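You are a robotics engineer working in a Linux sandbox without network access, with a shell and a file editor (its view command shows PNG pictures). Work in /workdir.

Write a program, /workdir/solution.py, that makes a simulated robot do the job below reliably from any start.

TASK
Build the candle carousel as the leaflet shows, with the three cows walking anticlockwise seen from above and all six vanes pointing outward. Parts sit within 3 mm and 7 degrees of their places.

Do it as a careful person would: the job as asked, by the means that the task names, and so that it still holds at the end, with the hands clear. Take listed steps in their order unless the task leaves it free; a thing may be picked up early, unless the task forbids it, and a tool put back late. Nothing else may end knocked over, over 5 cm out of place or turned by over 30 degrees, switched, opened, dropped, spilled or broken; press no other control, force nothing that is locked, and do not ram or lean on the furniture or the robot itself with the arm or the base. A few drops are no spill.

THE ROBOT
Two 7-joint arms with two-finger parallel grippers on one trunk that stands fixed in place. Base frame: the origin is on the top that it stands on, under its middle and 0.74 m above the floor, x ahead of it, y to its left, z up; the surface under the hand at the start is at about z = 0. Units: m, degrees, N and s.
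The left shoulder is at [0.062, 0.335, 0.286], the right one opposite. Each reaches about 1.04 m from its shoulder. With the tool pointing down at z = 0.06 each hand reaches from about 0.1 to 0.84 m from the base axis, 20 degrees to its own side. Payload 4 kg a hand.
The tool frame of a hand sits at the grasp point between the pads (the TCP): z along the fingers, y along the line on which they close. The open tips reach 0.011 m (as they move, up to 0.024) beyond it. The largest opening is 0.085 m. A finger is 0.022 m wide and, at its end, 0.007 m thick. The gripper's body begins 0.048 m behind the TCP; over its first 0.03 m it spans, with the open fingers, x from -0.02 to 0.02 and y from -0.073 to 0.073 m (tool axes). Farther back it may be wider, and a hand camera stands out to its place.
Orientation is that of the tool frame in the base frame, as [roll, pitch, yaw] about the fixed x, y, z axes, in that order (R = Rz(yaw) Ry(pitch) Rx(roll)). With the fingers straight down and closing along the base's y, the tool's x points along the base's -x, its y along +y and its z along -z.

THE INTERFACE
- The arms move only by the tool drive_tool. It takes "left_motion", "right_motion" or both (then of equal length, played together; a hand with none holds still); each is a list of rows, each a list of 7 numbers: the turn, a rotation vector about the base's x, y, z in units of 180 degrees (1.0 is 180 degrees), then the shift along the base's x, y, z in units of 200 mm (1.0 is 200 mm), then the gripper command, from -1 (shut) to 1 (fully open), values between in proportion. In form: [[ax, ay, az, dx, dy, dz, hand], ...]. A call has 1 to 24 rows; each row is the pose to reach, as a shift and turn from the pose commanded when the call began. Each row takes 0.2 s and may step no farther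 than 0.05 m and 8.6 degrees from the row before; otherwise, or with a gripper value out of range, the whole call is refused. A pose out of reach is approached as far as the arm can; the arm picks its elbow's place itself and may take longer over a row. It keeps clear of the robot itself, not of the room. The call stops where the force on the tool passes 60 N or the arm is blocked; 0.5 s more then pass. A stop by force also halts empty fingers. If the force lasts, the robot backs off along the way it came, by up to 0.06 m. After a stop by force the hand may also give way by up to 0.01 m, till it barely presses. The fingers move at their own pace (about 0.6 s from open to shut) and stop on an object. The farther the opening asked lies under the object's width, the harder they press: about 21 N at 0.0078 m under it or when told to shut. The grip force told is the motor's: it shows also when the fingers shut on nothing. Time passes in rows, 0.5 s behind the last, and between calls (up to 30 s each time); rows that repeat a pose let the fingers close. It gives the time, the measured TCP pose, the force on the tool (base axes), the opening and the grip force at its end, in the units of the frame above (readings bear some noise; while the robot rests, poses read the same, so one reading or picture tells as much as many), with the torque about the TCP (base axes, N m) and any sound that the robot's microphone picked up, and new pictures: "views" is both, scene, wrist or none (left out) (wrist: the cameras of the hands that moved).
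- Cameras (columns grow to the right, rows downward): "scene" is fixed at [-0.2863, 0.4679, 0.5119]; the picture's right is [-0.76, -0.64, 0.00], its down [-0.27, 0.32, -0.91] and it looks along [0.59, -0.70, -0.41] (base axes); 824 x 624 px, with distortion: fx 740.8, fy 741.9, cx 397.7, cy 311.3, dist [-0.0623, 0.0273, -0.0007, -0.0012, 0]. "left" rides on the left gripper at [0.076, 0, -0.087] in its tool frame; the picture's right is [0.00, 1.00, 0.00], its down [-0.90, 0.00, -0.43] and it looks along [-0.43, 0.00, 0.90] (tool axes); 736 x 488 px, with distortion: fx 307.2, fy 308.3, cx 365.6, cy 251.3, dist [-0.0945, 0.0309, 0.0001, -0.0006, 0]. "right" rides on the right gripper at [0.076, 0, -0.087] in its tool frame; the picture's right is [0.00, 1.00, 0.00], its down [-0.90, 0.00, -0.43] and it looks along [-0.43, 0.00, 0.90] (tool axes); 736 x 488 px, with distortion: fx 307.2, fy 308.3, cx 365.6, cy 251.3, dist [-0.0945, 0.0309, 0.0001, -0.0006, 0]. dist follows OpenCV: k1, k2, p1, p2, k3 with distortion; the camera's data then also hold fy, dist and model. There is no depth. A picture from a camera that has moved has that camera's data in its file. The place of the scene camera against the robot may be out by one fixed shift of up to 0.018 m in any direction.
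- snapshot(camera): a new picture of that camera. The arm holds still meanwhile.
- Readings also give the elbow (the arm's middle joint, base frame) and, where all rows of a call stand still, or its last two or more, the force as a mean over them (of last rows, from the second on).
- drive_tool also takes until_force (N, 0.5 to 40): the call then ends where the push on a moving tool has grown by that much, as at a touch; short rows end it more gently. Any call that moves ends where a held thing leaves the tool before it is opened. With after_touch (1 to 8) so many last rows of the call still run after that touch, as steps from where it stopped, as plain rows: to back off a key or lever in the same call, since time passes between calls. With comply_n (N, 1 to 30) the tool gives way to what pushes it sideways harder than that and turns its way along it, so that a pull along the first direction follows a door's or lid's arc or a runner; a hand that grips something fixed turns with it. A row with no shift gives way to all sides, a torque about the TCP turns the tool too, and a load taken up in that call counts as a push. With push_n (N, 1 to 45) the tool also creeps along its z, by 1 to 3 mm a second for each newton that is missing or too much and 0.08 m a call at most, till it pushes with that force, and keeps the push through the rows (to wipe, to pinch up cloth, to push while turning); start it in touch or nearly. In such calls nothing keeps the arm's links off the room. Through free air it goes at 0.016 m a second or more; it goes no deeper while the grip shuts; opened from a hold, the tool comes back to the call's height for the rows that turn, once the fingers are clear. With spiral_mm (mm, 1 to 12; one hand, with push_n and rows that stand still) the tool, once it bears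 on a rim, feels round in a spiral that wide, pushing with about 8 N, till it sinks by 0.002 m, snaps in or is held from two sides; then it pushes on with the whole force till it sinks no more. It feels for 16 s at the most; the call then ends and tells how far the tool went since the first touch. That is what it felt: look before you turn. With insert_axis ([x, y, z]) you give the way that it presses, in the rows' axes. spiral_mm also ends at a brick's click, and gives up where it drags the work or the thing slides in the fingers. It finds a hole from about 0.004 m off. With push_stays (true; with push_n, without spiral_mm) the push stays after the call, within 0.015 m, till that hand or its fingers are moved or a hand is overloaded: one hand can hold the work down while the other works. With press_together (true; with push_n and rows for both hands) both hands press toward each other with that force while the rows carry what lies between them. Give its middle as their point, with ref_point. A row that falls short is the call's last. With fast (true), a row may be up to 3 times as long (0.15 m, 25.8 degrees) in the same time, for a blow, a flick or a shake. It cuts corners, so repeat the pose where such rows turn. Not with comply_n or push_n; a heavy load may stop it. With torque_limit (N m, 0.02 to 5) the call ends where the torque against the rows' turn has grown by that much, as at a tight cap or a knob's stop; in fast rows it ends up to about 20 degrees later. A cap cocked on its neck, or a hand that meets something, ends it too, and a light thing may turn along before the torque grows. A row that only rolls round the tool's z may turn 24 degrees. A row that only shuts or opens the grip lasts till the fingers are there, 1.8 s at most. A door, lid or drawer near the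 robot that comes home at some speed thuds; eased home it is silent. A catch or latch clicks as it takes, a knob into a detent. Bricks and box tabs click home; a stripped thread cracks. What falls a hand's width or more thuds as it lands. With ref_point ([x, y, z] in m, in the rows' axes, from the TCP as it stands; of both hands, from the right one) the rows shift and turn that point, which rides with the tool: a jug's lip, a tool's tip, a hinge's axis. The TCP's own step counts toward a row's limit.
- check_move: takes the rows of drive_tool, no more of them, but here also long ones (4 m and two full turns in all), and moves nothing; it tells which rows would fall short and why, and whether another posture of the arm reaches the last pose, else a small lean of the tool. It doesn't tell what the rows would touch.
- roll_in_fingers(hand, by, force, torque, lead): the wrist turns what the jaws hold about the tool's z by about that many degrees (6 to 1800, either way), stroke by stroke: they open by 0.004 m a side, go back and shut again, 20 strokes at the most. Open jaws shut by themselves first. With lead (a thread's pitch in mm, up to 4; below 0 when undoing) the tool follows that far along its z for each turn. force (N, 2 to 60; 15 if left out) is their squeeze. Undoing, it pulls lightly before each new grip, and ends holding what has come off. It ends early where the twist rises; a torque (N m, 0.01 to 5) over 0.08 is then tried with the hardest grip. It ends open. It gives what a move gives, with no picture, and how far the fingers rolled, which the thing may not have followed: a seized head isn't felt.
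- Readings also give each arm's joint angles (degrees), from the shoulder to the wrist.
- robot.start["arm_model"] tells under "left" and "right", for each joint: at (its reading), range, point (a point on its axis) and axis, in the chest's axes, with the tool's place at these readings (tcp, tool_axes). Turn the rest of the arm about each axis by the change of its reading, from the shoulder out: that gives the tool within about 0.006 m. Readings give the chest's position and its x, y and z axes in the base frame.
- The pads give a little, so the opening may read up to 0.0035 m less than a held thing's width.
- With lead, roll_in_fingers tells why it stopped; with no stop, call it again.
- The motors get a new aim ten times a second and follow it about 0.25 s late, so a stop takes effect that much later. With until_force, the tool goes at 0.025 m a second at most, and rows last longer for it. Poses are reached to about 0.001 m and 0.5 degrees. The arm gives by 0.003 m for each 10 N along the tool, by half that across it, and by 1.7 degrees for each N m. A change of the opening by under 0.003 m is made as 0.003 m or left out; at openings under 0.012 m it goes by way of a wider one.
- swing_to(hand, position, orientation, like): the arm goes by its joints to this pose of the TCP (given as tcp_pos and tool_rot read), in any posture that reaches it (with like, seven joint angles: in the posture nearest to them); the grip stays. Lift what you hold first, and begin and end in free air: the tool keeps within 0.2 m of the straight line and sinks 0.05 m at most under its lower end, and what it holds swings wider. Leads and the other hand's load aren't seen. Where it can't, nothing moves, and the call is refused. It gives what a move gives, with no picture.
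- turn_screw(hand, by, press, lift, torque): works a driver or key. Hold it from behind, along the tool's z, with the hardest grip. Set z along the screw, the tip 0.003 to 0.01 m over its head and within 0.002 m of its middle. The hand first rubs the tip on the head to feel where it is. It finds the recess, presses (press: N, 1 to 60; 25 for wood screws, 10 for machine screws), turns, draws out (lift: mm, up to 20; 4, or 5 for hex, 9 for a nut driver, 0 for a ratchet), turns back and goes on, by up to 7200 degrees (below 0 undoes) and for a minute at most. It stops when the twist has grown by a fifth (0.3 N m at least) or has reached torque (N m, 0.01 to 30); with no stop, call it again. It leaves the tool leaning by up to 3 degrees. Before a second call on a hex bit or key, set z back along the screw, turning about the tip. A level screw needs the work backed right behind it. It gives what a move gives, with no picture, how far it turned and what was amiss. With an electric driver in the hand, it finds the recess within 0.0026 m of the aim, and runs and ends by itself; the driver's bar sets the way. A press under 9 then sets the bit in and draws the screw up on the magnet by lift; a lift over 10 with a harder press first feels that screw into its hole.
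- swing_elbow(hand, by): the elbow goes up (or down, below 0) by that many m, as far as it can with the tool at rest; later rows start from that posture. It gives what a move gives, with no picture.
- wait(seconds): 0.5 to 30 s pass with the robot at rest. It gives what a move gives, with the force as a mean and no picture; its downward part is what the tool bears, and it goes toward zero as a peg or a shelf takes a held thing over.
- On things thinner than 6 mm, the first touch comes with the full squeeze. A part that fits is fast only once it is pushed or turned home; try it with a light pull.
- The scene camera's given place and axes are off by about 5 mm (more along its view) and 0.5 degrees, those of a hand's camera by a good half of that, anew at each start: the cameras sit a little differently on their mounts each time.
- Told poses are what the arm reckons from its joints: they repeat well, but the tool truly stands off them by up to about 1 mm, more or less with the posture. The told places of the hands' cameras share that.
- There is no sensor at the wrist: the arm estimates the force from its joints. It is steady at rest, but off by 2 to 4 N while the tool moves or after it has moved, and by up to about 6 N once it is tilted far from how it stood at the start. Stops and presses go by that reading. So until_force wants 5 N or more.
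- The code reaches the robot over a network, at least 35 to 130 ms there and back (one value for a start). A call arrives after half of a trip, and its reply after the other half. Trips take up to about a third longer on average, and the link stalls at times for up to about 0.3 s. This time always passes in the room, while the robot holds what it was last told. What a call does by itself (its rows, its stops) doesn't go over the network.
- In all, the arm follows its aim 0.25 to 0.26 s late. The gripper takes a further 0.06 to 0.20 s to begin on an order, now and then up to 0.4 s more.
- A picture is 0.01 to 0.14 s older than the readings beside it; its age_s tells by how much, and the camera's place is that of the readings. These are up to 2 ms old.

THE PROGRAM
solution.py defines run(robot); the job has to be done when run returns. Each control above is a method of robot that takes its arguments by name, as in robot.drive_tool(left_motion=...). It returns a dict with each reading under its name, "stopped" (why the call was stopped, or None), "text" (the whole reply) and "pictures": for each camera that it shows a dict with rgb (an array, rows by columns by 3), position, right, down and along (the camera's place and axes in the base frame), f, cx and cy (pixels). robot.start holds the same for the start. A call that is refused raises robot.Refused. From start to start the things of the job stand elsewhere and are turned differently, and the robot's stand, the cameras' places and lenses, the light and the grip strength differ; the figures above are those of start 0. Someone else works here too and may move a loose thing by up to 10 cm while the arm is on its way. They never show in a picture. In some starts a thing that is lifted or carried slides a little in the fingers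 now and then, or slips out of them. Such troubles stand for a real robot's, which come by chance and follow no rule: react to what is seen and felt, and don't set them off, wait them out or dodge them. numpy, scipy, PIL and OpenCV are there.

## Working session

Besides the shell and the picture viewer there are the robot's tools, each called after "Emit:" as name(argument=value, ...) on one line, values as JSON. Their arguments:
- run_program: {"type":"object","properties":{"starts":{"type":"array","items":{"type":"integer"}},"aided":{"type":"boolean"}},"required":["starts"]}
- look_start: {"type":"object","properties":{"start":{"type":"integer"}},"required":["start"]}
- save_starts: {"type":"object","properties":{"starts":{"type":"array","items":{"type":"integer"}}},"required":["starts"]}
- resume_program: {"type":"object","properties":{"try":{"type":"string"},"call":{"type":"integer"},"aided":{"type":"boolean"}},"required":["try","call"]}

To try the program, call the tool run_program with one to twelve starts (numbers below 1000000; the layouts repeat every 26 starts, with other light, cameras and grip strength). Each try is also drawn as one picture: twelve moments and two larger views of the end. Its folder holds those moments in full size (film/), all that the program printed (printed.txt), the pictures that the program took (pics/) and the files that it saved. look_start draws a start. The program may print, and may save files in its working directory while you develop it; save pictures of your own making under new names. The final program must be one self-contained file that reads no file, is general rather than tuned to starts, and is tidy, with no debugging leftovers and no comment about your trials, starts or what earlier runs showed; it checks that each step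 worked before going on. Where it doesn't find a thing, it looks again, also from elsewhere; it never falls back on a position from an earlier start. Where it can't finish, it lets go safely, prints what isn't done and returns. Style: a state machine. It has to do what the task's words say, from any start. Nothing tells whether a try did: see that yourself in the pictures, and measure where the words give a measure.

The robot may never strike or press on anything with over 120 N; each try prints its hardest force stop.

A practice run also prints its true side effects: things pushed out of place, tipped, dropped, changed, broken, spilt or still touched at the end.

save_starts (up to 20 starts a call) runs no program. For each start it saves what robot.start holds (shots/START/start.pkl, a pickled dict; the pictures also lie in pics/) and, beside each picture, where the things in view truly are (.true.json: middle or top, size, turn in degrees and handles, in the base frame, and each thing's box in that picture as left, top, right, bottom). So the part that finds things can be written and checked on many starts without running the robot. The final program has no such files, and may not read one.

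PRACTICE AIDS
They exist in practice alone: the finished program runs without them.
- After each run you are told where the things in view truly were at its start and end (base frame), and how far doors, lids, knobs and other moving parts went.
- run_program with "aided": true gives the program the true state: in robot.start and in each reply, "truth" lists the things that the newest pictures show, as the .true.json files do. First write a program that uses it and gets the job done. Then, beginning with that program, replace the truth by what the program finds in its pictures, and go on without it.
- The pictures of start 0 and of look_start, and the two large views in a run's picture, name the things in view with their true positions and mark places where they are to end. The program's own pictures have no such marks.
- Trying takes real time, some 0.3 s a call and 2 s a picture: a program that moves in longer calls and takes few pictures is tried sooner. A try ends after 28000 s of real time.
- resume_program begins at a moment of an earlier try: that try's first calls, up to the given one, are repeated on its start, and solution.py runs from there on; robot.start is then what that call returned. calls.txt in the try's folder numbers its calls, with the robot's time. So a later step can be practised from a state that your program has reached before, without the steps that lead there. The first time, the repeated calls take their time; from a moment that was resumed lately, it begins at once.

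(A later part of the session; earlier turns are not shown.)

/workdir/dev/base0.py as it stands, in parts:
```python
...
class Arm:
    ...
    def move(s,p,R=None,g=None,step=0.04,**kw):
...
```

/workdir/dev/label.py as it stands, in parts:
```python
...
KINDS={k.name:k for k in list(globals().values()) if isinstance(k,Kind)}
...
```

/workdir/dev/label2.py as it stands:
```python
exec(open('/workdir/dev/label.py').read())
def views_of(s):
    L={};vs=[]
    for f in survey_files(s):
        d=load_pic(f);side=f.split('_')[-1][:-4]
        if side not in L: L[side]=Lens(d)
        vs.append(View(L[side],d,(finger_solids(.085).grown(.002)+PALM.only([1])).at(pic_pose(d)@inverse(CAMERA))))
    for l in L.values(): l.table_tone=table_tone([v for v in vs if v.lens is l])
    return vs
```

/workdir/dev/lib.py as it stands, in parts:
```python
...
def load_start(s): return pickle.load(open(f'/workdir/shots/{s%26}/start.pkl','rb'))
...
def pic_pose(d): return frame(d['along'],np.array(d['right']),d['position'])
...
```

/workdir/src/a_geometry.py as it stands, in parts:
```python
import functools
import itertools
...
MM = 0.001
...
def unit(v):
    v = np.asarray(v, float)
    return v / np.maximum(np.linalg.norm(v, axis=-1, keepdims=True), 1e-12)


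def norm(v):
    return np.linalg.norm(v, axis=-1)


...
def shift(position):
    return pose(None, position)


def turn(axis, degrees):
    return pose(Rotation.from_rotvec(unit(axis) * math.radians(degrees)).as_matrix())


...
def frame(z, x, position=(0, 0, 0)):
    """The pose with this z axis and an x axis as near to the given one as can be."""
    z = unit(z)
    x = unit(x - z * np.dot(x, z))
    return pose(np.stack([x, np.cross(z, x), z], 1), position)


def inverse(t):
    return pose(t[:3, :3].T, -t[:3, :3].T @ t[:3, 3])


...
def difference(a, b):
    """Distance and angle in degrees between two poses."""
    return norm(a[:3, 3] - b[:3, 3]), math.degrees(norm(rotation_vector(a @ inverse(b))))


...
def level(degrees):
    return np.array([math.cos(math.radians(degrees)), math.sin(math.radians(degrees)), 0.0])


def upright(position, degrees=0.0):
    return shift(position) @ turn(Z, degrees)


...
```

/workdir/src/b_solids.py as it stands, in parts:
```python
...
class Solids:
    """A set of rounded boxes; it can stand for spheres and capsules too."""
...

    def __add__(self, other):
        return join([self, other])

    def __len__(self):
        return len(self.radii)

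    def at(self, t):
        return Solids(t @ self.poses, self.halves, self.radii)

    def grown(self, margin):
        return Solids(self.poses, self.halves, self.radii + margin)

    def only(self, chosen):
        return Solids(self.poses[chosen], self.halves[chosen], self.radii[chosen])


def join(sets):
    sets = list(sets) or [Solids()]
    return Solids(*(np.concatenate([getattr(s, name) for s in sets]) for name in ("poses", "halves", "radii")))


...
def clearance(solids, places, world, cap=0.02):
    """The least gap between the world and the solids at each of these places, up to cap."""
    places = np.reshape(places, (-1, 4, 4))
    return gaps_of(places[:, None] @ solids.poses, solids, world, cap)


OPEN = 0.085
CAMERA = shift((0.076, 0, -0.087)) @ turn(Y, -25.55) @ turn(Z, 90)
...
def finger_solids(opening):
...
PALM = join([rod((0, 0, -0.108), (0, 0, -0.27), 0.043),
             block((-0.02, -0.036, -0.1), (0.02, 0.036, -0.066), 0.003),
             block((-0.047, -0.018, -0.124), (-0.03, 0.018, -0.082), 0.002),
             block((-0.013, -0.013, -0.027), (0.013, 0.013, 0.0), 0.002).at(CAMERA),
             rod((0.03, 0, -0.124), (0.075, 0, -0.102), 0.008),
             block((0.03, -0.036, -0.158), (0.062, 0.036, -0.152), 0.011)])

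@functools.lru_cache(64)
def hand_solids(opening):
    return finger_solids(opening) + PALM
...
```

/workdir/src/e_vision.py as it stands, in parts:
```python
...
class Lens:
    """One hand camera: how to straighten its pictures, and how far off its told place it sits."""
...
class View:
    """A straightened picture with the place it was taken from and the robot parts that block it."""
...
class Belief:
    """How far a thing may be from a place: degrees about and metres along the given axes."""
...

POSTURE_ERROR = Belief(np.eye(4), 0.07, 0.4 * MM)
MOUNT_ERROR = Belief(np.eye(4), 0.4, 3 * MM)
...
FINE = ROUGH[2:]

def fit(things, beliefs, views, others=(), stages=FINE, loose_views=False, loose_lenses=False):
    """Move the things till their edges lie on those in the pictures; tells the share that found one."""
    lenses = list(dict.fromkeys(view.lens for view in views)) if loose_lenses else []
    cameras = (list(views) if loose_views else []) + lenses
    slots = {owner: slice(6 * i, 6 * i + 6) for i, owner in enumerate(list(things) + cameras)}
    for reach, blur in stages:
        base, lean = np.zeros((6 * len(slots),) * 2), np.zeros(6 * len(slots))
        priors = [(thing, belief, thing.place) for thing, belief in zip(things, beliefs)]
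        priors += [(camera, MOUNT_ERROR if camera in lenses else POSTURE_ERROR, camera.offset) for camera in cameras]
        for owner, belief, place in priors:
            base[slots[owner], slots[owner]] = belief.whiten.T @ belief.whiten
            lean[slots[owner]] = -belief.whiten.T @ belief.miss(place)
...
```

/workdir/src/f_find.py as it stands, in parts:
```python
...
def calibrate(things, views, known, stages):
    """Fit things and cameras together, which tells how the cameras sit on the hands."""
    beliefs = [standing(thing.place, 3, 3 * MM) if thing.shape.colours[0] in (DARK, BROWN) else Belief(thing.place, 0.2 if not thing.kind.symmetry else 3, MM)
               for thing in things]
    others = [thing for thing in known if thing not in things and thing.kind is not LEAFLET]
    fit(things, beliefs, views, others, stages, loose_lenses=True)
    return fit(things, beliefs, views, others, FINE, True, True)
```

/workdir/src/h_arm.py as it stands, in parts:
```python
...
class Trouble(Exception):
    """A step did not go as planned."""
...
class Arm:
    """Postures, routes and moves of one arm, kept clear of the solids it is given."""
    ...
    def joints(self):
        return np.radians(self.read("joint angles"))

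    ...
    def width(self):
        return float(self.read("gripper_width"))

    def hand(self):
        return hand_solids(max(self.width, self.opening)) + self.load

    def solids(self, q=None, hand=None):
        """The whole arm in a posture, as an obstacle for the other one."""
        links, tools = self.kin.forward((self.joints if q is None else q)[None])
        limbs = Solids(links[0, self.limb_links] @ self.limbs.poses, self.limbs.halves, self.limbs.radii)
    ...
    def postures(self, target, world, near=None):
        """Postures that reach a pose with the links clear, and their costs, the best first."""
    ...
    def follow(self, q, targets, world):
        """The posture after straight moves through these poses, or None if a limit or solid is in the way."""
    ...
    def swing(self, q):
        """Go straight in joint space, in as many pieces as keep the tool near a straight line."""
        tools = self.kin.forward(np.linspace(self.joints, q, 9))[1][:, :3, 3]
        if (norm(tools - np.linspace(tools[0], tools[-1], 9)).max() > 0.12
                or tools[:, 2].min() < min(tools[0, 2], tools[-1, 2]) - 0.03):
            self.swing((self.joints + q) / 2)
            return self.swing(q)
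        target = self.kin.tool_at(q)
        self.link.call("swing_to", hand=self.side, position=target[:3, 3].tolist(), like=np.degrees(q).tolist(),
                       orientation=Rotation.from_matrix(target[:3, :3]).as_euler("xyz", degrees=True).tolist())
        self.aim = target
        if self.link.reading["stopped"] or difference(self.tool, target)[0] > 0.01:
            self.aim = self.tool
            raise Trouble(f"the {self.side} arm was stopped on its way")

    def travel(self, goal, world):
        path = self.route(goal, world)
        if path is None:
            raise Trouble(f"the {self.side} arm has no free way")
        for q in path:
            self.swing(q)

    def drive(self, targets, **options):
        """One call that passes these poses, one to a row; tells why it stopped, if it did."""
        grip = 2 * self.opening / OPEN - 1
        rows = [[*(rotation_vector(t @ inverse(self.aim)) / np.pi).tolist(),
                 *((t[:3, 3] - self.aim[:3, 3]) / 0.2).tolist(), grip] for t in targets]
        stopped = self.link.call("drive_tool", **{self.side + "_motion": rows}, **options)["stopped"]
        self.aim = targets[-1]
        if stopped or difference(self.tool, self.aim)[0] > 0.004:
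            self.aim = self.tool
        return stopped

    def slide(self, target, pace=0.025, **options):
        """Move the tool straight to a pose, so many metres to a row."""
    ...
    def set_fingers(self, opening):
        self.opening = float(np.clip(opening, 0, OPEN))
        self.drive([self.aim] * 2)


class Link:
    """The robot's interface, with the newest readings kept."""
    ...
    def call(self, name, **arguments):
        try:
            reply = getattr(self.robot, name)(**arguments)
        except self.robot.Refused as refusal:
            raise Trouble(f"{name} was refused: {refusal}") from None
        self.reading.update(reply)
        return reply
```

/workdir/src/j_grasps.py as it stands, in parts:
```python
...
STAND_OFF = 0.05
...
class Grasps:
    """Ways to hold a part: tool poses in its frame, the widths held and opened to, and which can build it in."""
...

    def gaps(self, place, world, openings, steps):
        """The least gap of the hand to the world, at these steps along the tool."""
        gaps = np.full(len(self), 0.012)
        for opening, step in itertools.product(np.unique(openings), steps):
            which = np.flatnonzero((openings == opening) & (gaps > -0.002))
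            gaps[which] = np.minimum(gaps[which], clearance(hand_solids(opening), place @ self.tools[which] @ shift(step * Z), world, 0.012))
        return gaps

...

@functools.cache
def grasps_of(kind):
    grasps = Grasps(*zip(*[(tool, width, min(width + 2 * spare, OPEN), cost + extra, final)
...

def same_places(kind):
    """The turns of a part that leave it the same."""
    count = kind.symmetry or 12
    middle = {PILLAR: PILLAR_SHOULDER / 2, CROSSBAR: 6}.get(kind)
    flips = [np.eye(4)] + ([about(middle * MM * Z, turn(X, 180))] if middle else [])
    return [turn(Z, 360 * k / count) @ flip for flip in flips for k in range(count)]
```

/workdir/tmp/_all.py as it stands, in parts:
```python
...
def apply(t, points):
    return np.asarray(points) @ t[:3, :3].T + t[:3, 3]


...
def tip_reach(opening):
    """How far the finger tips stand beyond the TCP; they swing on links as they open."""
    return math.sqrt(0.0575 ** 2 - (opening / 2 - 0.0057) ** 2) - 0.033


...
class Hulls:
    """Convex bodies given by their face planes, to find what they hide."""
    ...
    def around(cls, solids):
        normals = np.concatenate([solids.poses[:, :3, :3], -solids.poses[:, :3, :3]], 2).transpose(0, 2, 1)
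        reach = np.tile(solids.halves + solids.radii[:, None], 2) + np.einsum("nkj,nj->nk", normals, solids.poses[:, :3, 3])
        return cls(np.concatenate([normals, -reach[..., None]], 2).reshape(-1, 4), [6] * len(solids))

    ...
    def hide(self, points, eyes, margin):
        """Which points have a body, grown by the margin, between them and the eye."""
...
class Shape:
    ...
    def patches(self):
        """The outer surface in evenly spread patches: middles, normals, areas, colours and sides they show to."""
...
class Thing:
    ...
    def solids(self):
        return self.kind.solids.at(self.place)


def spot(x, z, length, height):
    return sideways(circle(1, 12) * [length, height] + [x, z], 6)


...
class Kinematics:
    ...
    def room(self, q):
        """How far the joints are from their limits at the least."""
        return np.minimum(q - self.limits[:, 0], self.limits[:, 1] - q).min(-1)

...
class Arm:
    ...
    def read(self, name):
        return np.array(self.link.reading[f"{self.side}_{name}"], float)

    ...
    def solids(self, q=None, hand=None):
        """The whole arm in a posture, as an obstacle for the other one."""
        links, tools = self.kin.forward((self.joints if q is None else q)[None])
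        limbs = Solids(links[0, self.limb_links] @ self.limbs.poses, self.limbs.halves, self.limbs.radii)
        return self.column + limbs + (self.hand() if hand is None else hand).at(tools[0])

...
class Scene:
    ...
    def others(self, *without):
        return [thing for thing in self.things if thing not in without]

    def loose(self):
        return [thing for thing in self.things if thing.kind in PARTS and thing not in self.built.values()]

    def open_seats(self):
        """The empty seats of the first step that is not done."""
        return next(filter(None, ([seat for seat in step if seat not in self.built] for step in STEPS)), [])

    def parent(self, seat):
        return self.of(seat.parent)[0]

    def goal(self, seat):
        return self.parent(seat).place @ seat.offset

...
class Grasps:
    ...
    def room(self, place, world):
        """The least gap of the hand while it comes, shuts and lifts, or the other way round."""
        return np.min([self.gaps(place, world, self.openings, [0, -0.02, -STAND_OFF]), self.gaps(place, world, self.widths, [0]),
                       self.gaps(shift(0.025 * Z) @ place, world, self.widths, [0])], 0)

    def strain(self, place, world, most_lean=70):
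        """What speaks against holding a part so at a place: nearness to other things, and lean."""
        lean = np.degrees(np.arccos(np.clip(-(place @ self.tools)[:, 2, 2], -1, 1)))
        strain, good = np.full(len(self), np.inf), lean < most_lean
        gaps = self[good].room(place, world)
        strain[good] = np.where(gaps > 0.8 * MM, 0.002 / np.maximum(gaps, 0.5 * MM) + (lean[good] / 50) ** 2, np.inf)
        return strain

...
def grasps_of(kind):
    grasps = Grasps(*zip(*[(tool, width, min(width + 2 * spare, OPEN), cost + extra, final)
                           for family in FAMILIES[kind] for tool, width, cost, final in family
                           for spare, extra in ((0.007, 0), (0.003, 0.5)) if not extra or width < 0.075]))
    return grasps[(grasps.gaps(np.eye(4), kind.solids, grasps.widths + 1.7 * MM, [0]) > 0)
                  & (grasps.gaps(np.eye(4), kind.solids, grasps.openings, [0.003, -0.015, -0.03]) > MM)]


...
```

```bash
cd /workdir && export OPENBLAS_NUM_THREADS=1 && cat > dev/t_seats.py <<'E'
exec(open('/workdir/dev/label2.py').read())
def stock_scene(s):
    d=pickle.load(open(f'/workdir/tmp/stock{s}.pkl','rb'));sc=Scene();sc.wall=d['wall'];sc.things=[Thing(KINDS[n],T) for n,T in d['things']];return sc
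if __name__=='__main__':
  sc=stock_scene(0)
  for step in STEPS:
    for seat in step:
        th=[t for t in sc.loose() if t.kind is seat.kind][0];G=grasps_of(seat.kind);G=G[G.final];t=time.time()
        st=G.strain(sc.goal(seat),sc.solids(th))+G.costs;o=np.argsort(st)
        print(seat.kind.name,len(G),'ok',np.isfinite(st).sum(),f'{time.time()-t:.1f}s')
        if seat in(step[0],step[-1]):
          seen=set()
          for i in o:
            if not np.isfinite(st[i]):break
            T=G.tools[i];k=(G.widths[i],tuple(T[:3,2].round(2)))
            if k in seen or len(seen)>7: continue
            seen.add(k);print(f'   {st[i]:.2f} w{G.widths[i]*1e3:.0f} o{G.openings[i]*1e3:.0f} z',T[:3,2].round(2),'x',T[:3,0].round(2),'tip',(apply(T,tip_reach(G.widths[i])*Z)*1e3).round(1),'gap',(G[i].room(sc.goal(seat),sc.solids(th))*1e3).round(1))
        th.place=sc.goal(seat);sc.built[seat]=th
E
python3 dev/t_seats.py
```

```text
platter 336 ok 332 0.0s
   0.17 w8 o22 z [ 0.  0. -1.] x [-1.  0.  0.] tip [  0.   0. 100.] gap [12.]
   0.83 w8 o22 z [ 0.17  0.3  -0.94] x [0.47 0.81 0.34] tip [ 2.1  3.6 93.7] gap [12.]
   0.83 w8 o22 z [ 0.    0.34 -0.94] x [-0.   -0.94 -0.34] tip [  0.    1.7 100.3] gap [12.]
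   0.83 w8 o22 z [ 0.3   0.17 -0.94] x [0.81 0.47 0.34] tip [  1.5   0.9 100.3] gap [12.]
   0.83 w8 o22 z [-0.17  0.3  -0.94] x [-0.47  0.81  0.34] tip [-2.1  3.6 93.7] gap [12.]
   0.83 w8 o22 z [ 0.34  0.   -0.94] x [-0.94  0.   -0.34] tip [  1.7   0.  100.3] gap [12.]
   0.83 w8 o22 z [-0.3   0.17 -0.94] x [ 0.81 -0.47 -0.34] tip [-3.6  2.1 93.7] gap [12.]
   0.83 w8 o22 z [ 0.3  -0.17 -0.94] x [-0.81  0.47 -0.34] tip [  1.5  -0.9 100.3] gap [12.]
cow 1620 ok 432 0.1s
   0.31 w42 o56 z [ 0.    0.26 -0.97] x [0.   0.97 0.26] tip [ 2.4  1.6 16.3] gap [9.1]
   0.54 w42 o56 z [ 0.    0.5  -0.87] x [ 0.   -0.87 -0.5 ] tip [ 2.4  3.  16.9] gap [11.4]
   1.01 w42 o56 z [ 0.    0.71 -0.71] x [0.   0.71 0.71] tip [ 2.4  4.2 17.9] gap [10.1]
   1.11 w12 o26 z [ 0.5   0.   -0.87] x [-0.87  0.   -0.5 ] tip [-6.8  0.  14.9] gap [4.9]
   1.14 w42 o56 z [ 0.   -0.71 -0.71] x [ 0.   -0.71  0.71] tip [ 2.4 -4.2 17.9] gap [6.1]
   1.31 w12 o26 z [ 0.71  0.   -0.71] x [-0.71  0.   -0.71] tip [ 1.7  0.  14.3] gap [6.5]
   1.47 w12 o26 z [-0.71  0.   -0.71] x [ 0.71  0.   -0.71] tip [-2.6  0.  14.3] gap [6.5]
   1.65 w42 o56 z [ 0.    0.87 -0.5 ] x [ 0.   -0.5  -0.87] tip [ 2.4  5.2 19.1] gap [9.6]
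cow 1620 ok 309 0.2s
cow 1620 ok 270 0.2s
   0.31 w42 o56 z [ 0.    0.26 -0.97] x [0.   0.97 0.26] tip [ 2.4  1.6 16.3] gap [9.1]
   0.53 w42 o56 z [ 0.    0.5  -0.87] x [0.   0.87 0.5 ] tip [ 2.4  3.  16.9] gap [11.4]
   1.01 w42 o56 z [ 0.    0.71 -0.71] x [ 0.   -0.71 -0.71] tip [ 2.4  4.2 17.9] gap [10.1]
   1.12 w12 o26 z [ 0.5   0.   -0.87] x [-0.87  0.   -0.5 ] tip [-6.8  0.  14.9] gap [4.8]
   1.64 w12 o26 z [ 0.71  0.   -0.71] x [0.71 0.   0.71] tip [-1.9  0.  17.9] gap [3.2]
   1.69 w12 o26 z [-0.71  0.   -0.71] x [ 0.71  0.   -0.71] tip [-6.1  0.  17.9] gap [2.9]
   1.85 w42 o56 z [ 0.   -0.71 -0.71] x [ 0.   -0.71  0.71] tip [ 2.4 -5.7 23.5] gap [4.4]
   2.37 w12 o18 z [-0.5   0.   -0.87] x [ 0.87  0.   -0.5 ] tip [-1.2  0.  14.9] gap [1.7]
pillar 2032 ok 736 0.1s
   0.17 w18 o32 z [ 0.  0. -1.] x [-0. -1.  0.] tip [ 0.  0. 95.] gap [12.]
   0.21 w18 o32 z [-0.04  0.17 -0.98] x [-0.25  0.95  0.17] tip [-0.4  1.7 95.2] gap [12.]
   0.21 w18 o32 z [ 0.    0.17 -0.98] x [-0.   -0.98 -0.17] tip [ 0.   1.7 95.2] gap [12.]
   0.21 w18 o32 z [-0.09  0.15 -0.98] x [ 0.49 -0.85 -0.17] tip [-0.9  1.5 95.2] gap [12.]
   0.21 w18 o32 z [-0.12  0.12 -0.98] x [-0.7   0.7   0.17] tip [-1.2  1.2 95.2] gap [12.]
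   0.21 w18 o32 z [-0.15  0.09 -0.98] x [ 0.85 -0.49 -0.17] tip [-1.5  0.9 95.2] gap [12.]
   0.21 w18 o32 z [ 0.12  0.12 -0.98] x [-0.7  -0.7  -0.17] tip [ 1.2  1.2 95.2] gap [12.]
   0.21 w18 o32 z [-0.17  0.04 -0.98] x [ 0.95 -0.25 -0.17] tip [-1.7  0.4 95.2] gap [12.]
pillar 2032 ok 650 0.1s
   0.17 w18 o32 z [ 0.  0. -1.] x [-0. -1.  0.] tip [ 0.  0. 95.] gap [12.]
   0.21 w18 o32 z [ 0.    0.17 -0.98] x [0.   0.98 0.17] tip [ 0.   1.7 95.2] gap [12.]
   0.21 w18 o32 z [ 0.04  0.17 -0.98] x [-0.25 -0.95 -0.17] tip [ 0.4  1.7 95.2] gap [12.]
   0.21 w18 o32 z [-0.12  0.12 -0.98] x [ 0.7  -0.7  -0.17] tip [-1.2  1.2 95.2] gap [12.]
   0.21 w18 o32 z [ 0.09  0.15 -0.98] x [0.49 0.85 0.17] tip [ 0.9  1.5 95.2] gap [12.]
   0.21 w18 o32 z [-0.15  0.09 -0.98] x [ 0.85 -0.49 -0.17] tip [-1.5  0.9 95.2] gap [12.]
   0.21 w18 o32 z [ 0.12  0.12 -0.98] x [-0.7  -0.7  -0.17] tip [ 1.2  1.2 95.2] gap [12.]
   0.21 w18 o32 z [-0.17  0.04 -0.98] x [-0.95  0.25  0.17] tip [-1.7  0.4 95.2] gap [12.]
candle 2064 ok 396 0.4s
   0.17 w14 o28 z [ 0.  0. -1.] x [0.26 0.97 0.  ] tip [ 0.  0. 26.] gap [12.]
   0.26 w14 o28 z [-0.18 -0.18 -0.97] x [-0.68 -0.68  0.26] tip [-2.2 -2.2 26.4] gap [12.]
   0.26 w14 o28 z [ 0.18 -0.18 -0.97] x [ 0.68 -0.68  0.26] tip [ 2.2 -2.2 26.4] gap [12.]
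   0.26 w14 o28 z [-0.07 -0.25 -0.97] x [ 0.25  0.93 -0.26] tip [-0.8 -3.  26.4] gap [12.]
   0.26 w14 o28 z [ 0.13 -0.22 -0.97] x [-0.48  0.84 -0.26] tip [ 1.6 -2.7 26.4] gap [12.]
   0.26 w14 o28 z [-0.   -0.26 -0.97] x [ 0.    0.97 -0.26] tip [-0.  -3.1 26.4] gap [12.]
   0.26 w14 o28 z [ 0.07 -0.25 -0.97] x [-0.25  0.93 -0.26] tip [ 0.8 -3.  26.4] gap [12.]
   0.26 w14 o28 z [-0.22 -0.13 -0.97] x [-0.84 -0.48  0.26] tip [-2.7 -1.6 26.4] gap [11.8]
candle 2064 ok 342 0.4s
   0.17 w14 o28 z [ 0.  0. -1.] x [-0. -1.  0.] tip [ 0.  0. 26.] gap [12.]
   0.26 w14 o28 z [-0.07  0.25 -0.97] x [ 0.25 -0.93 -0.26] tip [-0.8  3.  26.4] gap [12.]
   0.26 w14 o28 z [ 0.    0.26 -0.97] x [-0.   -0.97 -0.26] tip [ 0.   3.1 26.4] gap [12.]
   0.26 w14 o28 z [ 0.07  0.25 -0.97] x [-0.25 -0.93 -0.26] tip [ 0.8  3.  26.4] gap [12.]
   0.29 w14 o28 z [-0.13  0.22 -0.97] x [-0.48  0.84  0.26] tip [-1.6  2.7 26.4] gap [9.8]
   0.30 w14 o28 z [ 0.13  0.22 -0.97] x [-0.48 -0.84 -0.26] tip [ 1.6  2.7 26.4] gap [9.5]
   0.34 w14 o28 z [ 0.25  0.07 -0.97] x [-0.93 -0.25 -0.26] tip [ 3.   0.8 26.4] gap [7.8]
   0.35 w14 o28 z [-0.25  0.07 -0.97] x [-0.93  0.25  0.26] tip [-3.   0.8 26.4] gap [7.7]
crossbar 816 ok 344 0.1s
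   0.26 w24 o38 z [ 0.  0. -1.] x [1. 0. 0.] tip [0.  0.  2.5] gap [7.7]
   0.35 w24 o38 z [-0.26  0.   -0.97] x [-0.97  0.    0.26] tip [-0.9  0.   2.6] gap [7.7]
   0.35 w24 o38 z [ 0.26  0.   -0.97] x [-0.97  0.   -0.26] tip [0.9 0.  2.6] gap [7.7]
   0.62 w24 o38 z [-0.5   0.   -0.87] x [-0.87  0.    0.5 ] tip [-1.7  0.   3. ] gap [7.7]
   0.62 w24 o38 z [ 0.5   0.   -0.87] x [0.87 0.   0.5 ] tip [1.8 0.  3. ] gap [7.7]
   1.07 w24 o38 z [-0.71  0.   -0.71] x [-0.71  0.    0.71] tip [-2.5  0.   3.5] gap [7.7]
   1.07 w24 o38 z [ 0.71  0.   -0.71] x [0.71 0.   0.71] tip [2.5 0.  3.5] gap [7.7]
   1.70 w24 o38 z [-0.87  0.   -0.5 ] x [ 0.5   0.   -0.87] tip [-3.   0.   4.3] gap [7.7]
hub 2592 ok 972 0.0s
   0.17 w54 o68 z [ 0.  0. -1.] x [0.87 0.5  0.  ] tip [-0.  -0.  10.5] gap [12.]
   0.26 w54 o68 z [ 0.    0.26 -0.97] x [0.   0.97 0.26] tip [ 0.  -0.5 14.4] gap [12.]
   0.26 w54 o68 z [-0.22  0.13 -0.97] x [ 0.84 -0.48 -0.26] tip [-1.6  0.9  5.7] gap [12.]
   0.26 w54 o68 z [ 0.22  0.13 -0.97] x [0.84 0.48 0.26] tip [-0.4 -0.3 14.4] gap [12.]
   0.26 w54 o68 z [-0.22 -0.13 -0.97] x [ 0.84  0.48 -0.26] tip [ 0.4  0.3 14.4] gap [12.]
   0.26 w54 o68 z [ 0.22 -0.13 -0.97] x [ 0.84 -0.48  0.26] tip [ 1.6 -0.9  5.7] gap [12.]
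   0.26 w54 o68 z [ 0.   -0.26 -0.97] x [ 0.    0.97 -0.26] tip [ 0.   0.5 14.4] gap [12.]
   0.52 w54 o68 z [ 0.    0.5  -0.87] x [ 0.   -0.87 -0.5 ] tip [ 0.   1.  10.8] gap [12.]
vane 774 ok 101 0.0s
   0.55 w10 o24 z [-0.26  0.   -0.97] x [-0.97  0.    0.26] tip [7.9 0.  5.8] gap [5.5]
   0.62 w10 o24 z [ 0.  0. -1.] x [-1.  0.  0.] tip [8.  0.  3.3] gap [3.2]
   0.87 w10 o24 z [ 0.26  0.   -0.97] x [-0.97  0.   -0.26] tip [8.1 0.  5.8] gap [2.9]
   1.37 w10 o24 z [-0.5   0.   -0.87] x [-0.87  0.    0.5 ] tip [1.3 0.  6.7] gap [2.4]
   1.83 w10 o24 z [ 0.5   0.   -0.87] x [0.87 0.   0.5 ] tip [10.8  0.   7.3] gap [1.8]
   2.34 w10 o24 z [ 0.71  0.   -0.71] x [-0.71  0.   -0.71] tip [12.6  0.  10.1] gap [2.4]
   2.95 w10 o24 z [ 0.87  0.   -0.5 ] x [0.5  0.   0.87] tip [11.4  0.  11.2] gap [1.7]
vane 774 ok 9 0.0s
vane 774 ok 9 0.0s
vane 774 ok 9 0.0s
vane 774 ok 9 0.1s
vane 774 ok 9 0.1s
   1.09 w10 o24 z [ 0.  0. -1.] x [1. 0. 0.] tip [11.   0.   3.3] gap [2.]
```

```bash
cd /workdir && python3 - <<'E'
import re
p='src/e_vision.py';s=open(p).read()
s=s.replace("stages=FINE, loose_views=False, loose_lenses=False):","stages=FINE, loose_views=(), loose_lenses=False):")
s=s.replace("cameras = (list(views) if loose_views else []) + lenses","cameras = list(loose_views) + lenses")
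s=s.replace("POSTURE_ERROR = Belief(np.eye(4), 0.07, 0.4 * MM)","POSTURE_ERROR = Belief(np.eye(4), 0.1, 0.6 * MM)")
open(p,'w').write(s)
p='src/f_find.py';s=open(p).read()
s=s.replace("others, FINE, True, True)","others, FINE, views, True)")
open(p,'w').write(s)
p='src/j_grasps.py';s=open(p).read()
a=s.index("@functools.cache\ndef firm_grasps");b=s.index("def same_places")
s=s[:a]+s[b:]
s=s.replace('''    def gaps(self, place, world, openings, steps):''','''    def __add__(self, other):
        return Grasps(*map(np.concatenate, zip(self.columns, other.columns)))

    def best(self, costs, each, most=1000):
        """The indices of the cheapest grasps, with only so many from each direction."""
        ways = np.column_stack([self.tools[:, :3, 1:3].reshape(-1, 6).round(2), 10 * self.widths]) + 0.0
        ways, counts, chosen = np.unique(ways, axis=0, return_inverse=True)[1].ravel(), collections.Counter(), []
        for i in np.argsort(costs, kind="stable")[:np.isfinite(costs).sum()]:
            counts[ways[i]] += 1
            if counts[ways[i]] <= each:
                chosen.append(i)
        return np.array(chosen[:most], int)

    def gaps(self, place, world, openings, steps):''')
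s=s.replace("count = kind.symmetry or 12","count = {PLATTER: 6}.get(kind, kind.symmetry or 12)")
open(p,'w').write(s)
p='src/a_geometry.py';s=open(p).read()
s=s.replace("import functools","import collections\nimport functools")
open(p,'w').write(s)
p='src/b_solids.py';s=open(p).read()
s=s.replace('''@functools.lru_cache(64)
def hand_solids''','''@functools.lru_cache(256)
def hand_solids''')
open(p,'w').write(s)
E
cat > src/k_hand.py <<'E'


# ------------------------------------------------------------------ an arm with its camera and what it holds

PARKED = {"left": (-25, -5, 0, 95, 0, 90), "right": (4, -18, 0, 80, 0, 100)}
CLEAR = 0.018


def way_out(tool, direction, hand, world, least):
    """The nearest pose in a direction, at least so far off, at which the hand is well clear of the world."""
    poses = np.array([shift(step * direction) @ tool for step in np.arange(least, 0.16, 0.01)])
    gaps = clearance(hand, poses, world, CLEAR)
    blocked = np.flatnonzero(gaps < min(gaps[0], MM) - 1e-4)
    return poses[gaps[:blocked[0] if len(blocked) else None].argmax()]


class Hand(Arm):
    def __init__(self, link, side, scene):
        super().__init__(link, side)
        self.scene, self.lens = scene, Lens(link.reading["pictures"][side])
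        self.other = self.part = self.grasp = None

    def surroundings(self):
        return self.scene.solids(self.part, self.other.part) + self.other.solids()

    def parked(self):
        return np.r_[np.radians(PARKED[self.side]), np.clip(self.joints[6], -2.5, 2.5)]

    def go(self, q):
        if np.abs(q - self.joints).max() > 0.02:
            self.travel(q, self.surroundings())

    def park(self):
        self.go(self.parked())

    def moved(self):
        if self.part:
            self.part.place = self.tool @ inverse(self.grasp.tools[0])

    def hold(self, part, grasp):
        """Note how the part sits in the fingers now."""
        self.part, self.grasp = part, Grasps([inverse(part.place) @ self.tool], *grasp.columns[1:])
        self.load = part.kind.solids.at(inverse(self.grasp.tools[0]))

    def shut(self, grasp):
        self.set_fingers(0)
        if not -4 * MM < self.width - grasp.widths[0] < 4 * MM:
            raise Trouble(f"the {self.side} hand shut to {self.width / MM:.0f} mm instead of {grasp.widths[0] / MM:.0f}")

    def let_go(self):
        opening = self.grasp.openings[0]
        self.part, self.grasp, self.load = None, None, Solids()
        self.set_fingers(opening)

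    def reach(self, target, pace=0.005):
        """Move straight, feeling for anything in the way."""
        if self.slide(target, pace, until_force=8):
            raise Trouble(f"the {self.side} hand met something")

    def leave(self, direction, least):
        """Move straight till the hand is well clear of everything."""
        if self.slide(way_out(self.aim, direction, self.hand(), self.surroundings(), least), 0.012):
            raise Trouble(f"the {self.side} hand was stopped as it left")

    def back_off(self):
        self.leave(-self.tool[:3, 2], STAND_OFF)

    def look(self):
        picture = self.link.call("snapshot", camera=self.side)["pictures"][self.side]
        own = (finger_solids(self.width).grown(MM) + PALM.only([1])).at(self.tool)
        return View(self.lens, picture, own + self.other.solids(hand=hand_solids(self.other.width).grown(MM)))
E
cat > src/l_plan.py <<'E'


# ------------------------------------------------------------------ choosing grasps, postures and places

PASS_COST = 2.0
HOVER = 4 * MM
Pick = collections.namedtuple("Pick", "cost hand part grasp posture")
Fitting = collections.namedtuple("Fitting", "cost seat same grasp posture")
Meeting = collections.namedtuple("Meeting", "cost grasp giving taking")


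def cheapest(options, count=1):
    """The cheapest of the first so many options that are not None."""
    return min(itertools.islice(filter(None, options), count), key=lambda option: option[0], default=None)


def posture_for(hand, poses, world):
    """The cost of the best posture at the first pose from which straight moves reach the others, and that posture."""
    for q, cost in itertools.islice(zip(*hand.postures(poses[0], world)), 5):
        if hand.follow(q, poses[1:], world) is not None:
            return 0.3 * cost, q
    return None


class Planner:
    def __init__(self, scene, hands):
        self.scene, self.hands = scene, hands
        self.failures, self.takers_for = [], {}

    def room_for(self, hand, *without):
        """The world of one hand while the other is parked."""
        return self.scene.solids(*without) + hand.other.solids(hand.other.parked(), hand_solids(OPEN))

    def goals(self, part):
        return [(seat, same) for seat in self.scene.open_seats() if seat.kind is part.kind for same in same_places(part.kind)]

    def fitting_costs(self, part, grasps):
        """For each goal and grasp, what speaks against building the part in so."""
        goals, world = self.goals(part), self.scene.solids(part)
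        costs = np.full((len(goals), len(grasps)), np.inf)
        for row, (seat, same) in zip(costs, goals):
            row[grasps.final] = grasps[grasps.final].strain(self.scene.goal(seat) @ same, world, 55)
        return costs

    def takers(self, part):
        """Grasps worth passing the part to, and what it costs to build it in by way of each."""
        key = part.kind, len(self.scene.built)
        if key not in self.takers_for:
            grasps, world = grasps_of(part.kind), self.scene.solids(part)
            final = grasps[grasps.final]
            costs = final.costs + np.min([final.strain(self.scene.goal(seat), world, 55) for seat in self.scene.open_seats()], 0)
            last = final.best(costs, 3, 90)
            firm = grasps[grasps.best(grasps.costs, 1)]
            onward = (firm.passing(final[last]) + costs[last] + PASS_COST).min(1, initial=np.inf)
            useful = np.isfinite(onward)
            self.takers_for[key] = final[last] + firm[useful], PASS_COST + np.r_[costs[last], (firm.costs + onward)[useful]]
        return self.takers_for[key]

    def pick_costs(self, part, world):
        grasps = grasps_of(part.kind)
        costs = grasps.costs + grasps.strain(part.place, world)
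        tools = part.place @ grasps.tools
        for tool in self.failures:
            costs += 2 * ((norm(tools[:, :3, 3] - tool[:3, 3]) < 0.015) & (np.abs(tools[:, :3, 1] @ tool[:3, 1]) > 0.9)
                          & (tools[:, :3, 2] @ tool[:3, 2] > 0.9))
        return costs

    def pick(self, part, to_build):
        """The best way to pick up a part, with a view to building it in or only to moving it aside."""
        costs = self.pick_costs(part, self.scene.solids(part))
        chosen = grasps_of(part.kind).best(costs, 4, 160)
        grasps, costs = grasps_of(part.kind)[chosen], costs[chosen]
        direct = self.fitting_costs(part, grasps).min(0) if to_build else np.zeros(len(grasps))
        onward = np.full(len(grasps), np.inf)
        if len(grasps) and (costs + direct).min() > costs.min() + PASS_COST:
            takers, rest = self.takers(part)
            onward = (grasps.passing(takers) + rest).min(1, initial=np.inf)

        def option(i, hand):
            tool, world = part.place @ grasps.tools[i], self.room_for(hand, part)
            entry = way_out(tool, -tool[:3, 2], hand_solids(grasps.openings[i]), self.scene.solids(), STAND_OFF)
            found = posture_for(hand, [entry, tool, shift(0.06 * Z) @ tool], world)
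            if found:
                rest = 0.0
                if to_build:
                    fitting = direct[i] < onward[i] and self.fitting(hand, part, grasps[i])
                    rest = min(fitting.cost if fitting else 99, onward[i] + 0.5)
                return Pick(costs[i] + found[0] + rest, hand, part, grasps[i], found[1]) if rest < 99 else None

        total = costs + np.minimum(direct, onward)
        return cheapest((option(i, hand) for i in np.argsort(total)[:np.isfinite(total).sum()] for hand in self.hands), 10)

    def fitting(self, hand, part, grasp):
        """The best seat for a part that is held so, and the posture over it."""
        narrow = Grasps(grasp.tools, grasp.widths, np.minimum(grasp.widths + 4 * MM, OPEN), grasp.costs, grasp.final)
        grasps = grasp + narrow
        goals, costs, world = self.goals(part), self.fitting_costs(part, grasps) + [0, 0.3], self.room_for(hand, part)
        loaded = hand_solids(grasp.widths[0]) + part.kind.solids.at(inverse(grasp.tools[0]))

        def option(k, i):
            seat, same = goals[k]
            tool = self.scene.goal(seat) @ same @ grasp.tools[0]
            entry = way_out(tool, Z, loaded, world, seat.depth + 0.02)
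            found = posture_for(hand, [entry, tool, tool @ shift(-STAND_OFF * Z)], world)
            return found and Fitting(costs[k, i] + found[0], seat, same, grasps[i], found[1])

        best = costs.min(1)
        return cheapest((option(k, costs[k].argmin()) for k in np.argsort(best)[:np.isfinite(best).sum()]), 6)

    def passing(self, giver):
        """The best way to pass on the part in a hand."""
        takers, rest = self.takers(giver.part)
        costs = giver.grasp.passing(takers)[0] + rest
        return cheapest((self.meeting(giver, takers[i], costs[i]) for i in takers.best(costs, 1, 16)), 3)

    def meeting(self, giver, grasp, cost):
        """Where the hands can meet, low over the work top and with each arm on its own side."""
        taker, world = giver.other, self.scene.solids(giver.part)
        give, take = giver.grasp.tools[0], grasp.tools[0]
        apart = give[:3, 2] - take[:3, 2]
        upward = -give[:3, 2] - take[:3, 2] + 0.05 * give[:3, 0]
        own = frame(upward, apart, (give[:3, 3] + take[:3, 3]) / 2)
        spots = np.array(list(itertools.product((0.24, 0.32), (-0.1, 0.02, 0.1, 0.18), (0.09, 0.13, 0.18, 0.24, 0.3),
                                                (-35, 0, 35), (-40, -20, 0, 20, 40), (-20, 0, 20))))
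        side = 90 if taker.side == "left" else -90
        places = np.array([upright(spot[:3], side + spot[3]) @ turn(X, spot[4]) @ turn(Y, spot[5]) for spot in spots]) @ inverse(own)
        stand_off = take @ shift(-1.6 * STAND_OFF * Z)
        both = join([giver.hand().at(give), giver.hand().at(give @ shift(-STAND_OFF * Z)),
                     hand_solids(grasp.openings[0]).at(take), hand_solids(grasp.openings[0]).at(stand_off)])
        over_base = norm(spots[:, :2] - self.scene.of(BASE)[0].place[:2, 3]) < 0.12
        wishes = 5 * spots[:, 2] + np.abs(spots[:, 3:]) @ [0.004, 0.005, 0.006] + over_base + np.abs(spots[:, 1] - 0.05)
        wishes[clearance(both, places, world, 0.03) < 0.025] = np.inf

        def option(k):
            giving = posture_for(giver, [places[k] @ give, places[k] @ give @ shift(-STAND_OFF * Z)], world + taker.column)
            if giving:
                taking = posture_for(taker, [places[k] @ stand_off, places[k] @ take], world + giver.solids(giving[1], PALM))
                return taking and Meeting(cost + 0.5 * (wishes[k] + giving[0] + taking[0]), grasp, giving[1], taking[1])

        return cheapest(map(option, np.argsort(wishes)[:min(np.isfinite(wishes).sum(), 80)]), 8)

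    def lookout(self, holder, seat):
        """A posture of the free arm from which its camera sees the held part go into its seat."""
        watcher, part = holder.other, holder.part
        goal = self.scene.goal(seat)
        lift = part.place[2, 3] - goal[2, 3]
        seated = shift(-lift * Z) @ holder.tool
        things = self.scene.solids(part)
        swept = join([holder.hand().at(holder.tool), holder.hand().at(seated), hand_solids(holder.grasp.openings[0]).at(seated @ shift(-STAND_OFF * Z))])
        world = things + swept + holder.solids()
        hover = shift((seat.depth + HOVER) * Z)
        centre = goal[:3, 3] + (seat.depth / 2 + HOVER) * Z
        marks = apply(hover @ shift(-lift * Z) @ part.place, part.shape.patches[0][::3])
        marks = np.vstack([marks, np.tile(goal[:3, 3] + 3 * MM * Z, (25, 1))])
        hiding = Hulls.around(hand_solids(holder.width).at(hover @ seated)
                              + join(thing.solids() for thing in self.scene.others(part, self.scene.parent(seat))))
        own_sight = unit(apply(hover @ seated, CAMERA[:3, 3]) - centre)
        tools, wishes = [], []
        for azimuth, elevation in itertools.product(range(0, 360, 15), (20, 30, 42, 54)):
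            way = unit(level(azimuth) + math.tan(math.radians(elevation)) * Z)
            wish = 3 * hiding.hide(marks, centre + 0.17 * way, 0).mean() + 2 * (way @ own_sight) ** 4 + elevation / 50
            for distance, aside, roll in itertools.product((0.14, 0.17, 0.21), ((0, -22), (0, 0), (28, -10), (-28, -10)), range(0, 360, 45)):
                camera = frame(-way, np.cross(Z, way), centre + distance * way) @ turn(Z, roll) @ turn(X, aside[1]) @ turn(Y, aside[0])
                tools.append(camera @ inverse(CAMERA))
                wishes.append(wish + 8 * distance)
        tools = np.array(tools)
        wishes = np.array(wishes) + (np.arccos(-tools[:, 2, 2]) / 1.1) ** 2
        wrists = tools[:, :3, 3] - 0.3 * tools[:, :3, 2]
        wishes += 3 * np.maximum(norm(wrists - watcher.kin.shoulder) - 0.5, 0)
        order = np.argsort(wishes)[:3000]
        order = order[clearance(hand_solids(watcher.width), tools[order], world, 0.02) > 0.015]

        def option(k):
            found = posture_for(watcher, tools[k:k + 1], world)
            return found and (wishes[k] + found[0], found[1])

        found = cheapest(map(option, order[:300]), 12)
        return found and found[1]
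E
python3 - <<'E'
p='/workdir/src/h_arm.py';s=open(p).read()
s=s.replace('''        self.aim = target
        if self.link.reading["stopped"] or''','''        self.aim = target
        self.moved()
        if self.link.reading["stopped"] or''')
s=s.replace('''        self.aim = targets[-1]
        if stopped or''','''        self.aim = targets[-1]
        self.moved()
        if stopped or''')
s=s.replace('''    def hand(self):
        return hand_solids(max(self.width, self.opening)) + self.load
''','''    def hand(self):
        return hand_solids(max(self.width, self.opening)) + self.load

    def moved(self):
        """Called after each move."""
''')
s=s.replace('return float(self.read("gripper_width"))','return round(float(self.read("gripper_width")), 4)')
open(p,'w').write(s)
E
cat > dev/t_tones.py <<'E'
exec(open('/workdir/dev/label2.py').read())
for s in range(26):
    vs=views_of(s);d=pickle.load(open(f'/workdir/tmp/stock{s}.pkl','rb'));d['tones']=[vs[0].lens.table_tone,vs[-1].lens.table_tone];d['key']=float(load_start(s)['pictures']['left']['f'])
    pickle.dump(d,open(f'/workdir/tmp/stock{s}.pkl','wb'))
    if s==0:
        st=load_start(0);l=Link(type('R',(),dict(start=st)));a=Arm(l,'left');print(difference(a.tool@CAMERA,pic_pose(st['pictures']['left'])),(inverse(a.tool@CAMERA)@pic_pose(st['pictures']['left'])))
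print(len({pickle.load(open(f'/workdir/tmp/stock{s}.pkl','rb'))['key'] for s in range(26)}))
E
OPENBLAS_NUM_THREADS=1 python3 dev/t_tones.py
```

```text
(np.float64(0.0005689557648421335), 0.06332506040172178) [[ 1.     -0.001  -0.0005 -0.0005]
 [ 0.001   1.      0.0001 -0.0001]
 [ 0.0005 -0.0001  1.      0.0002]
 [ 0.      0.      0.      1.    ]]
1
```

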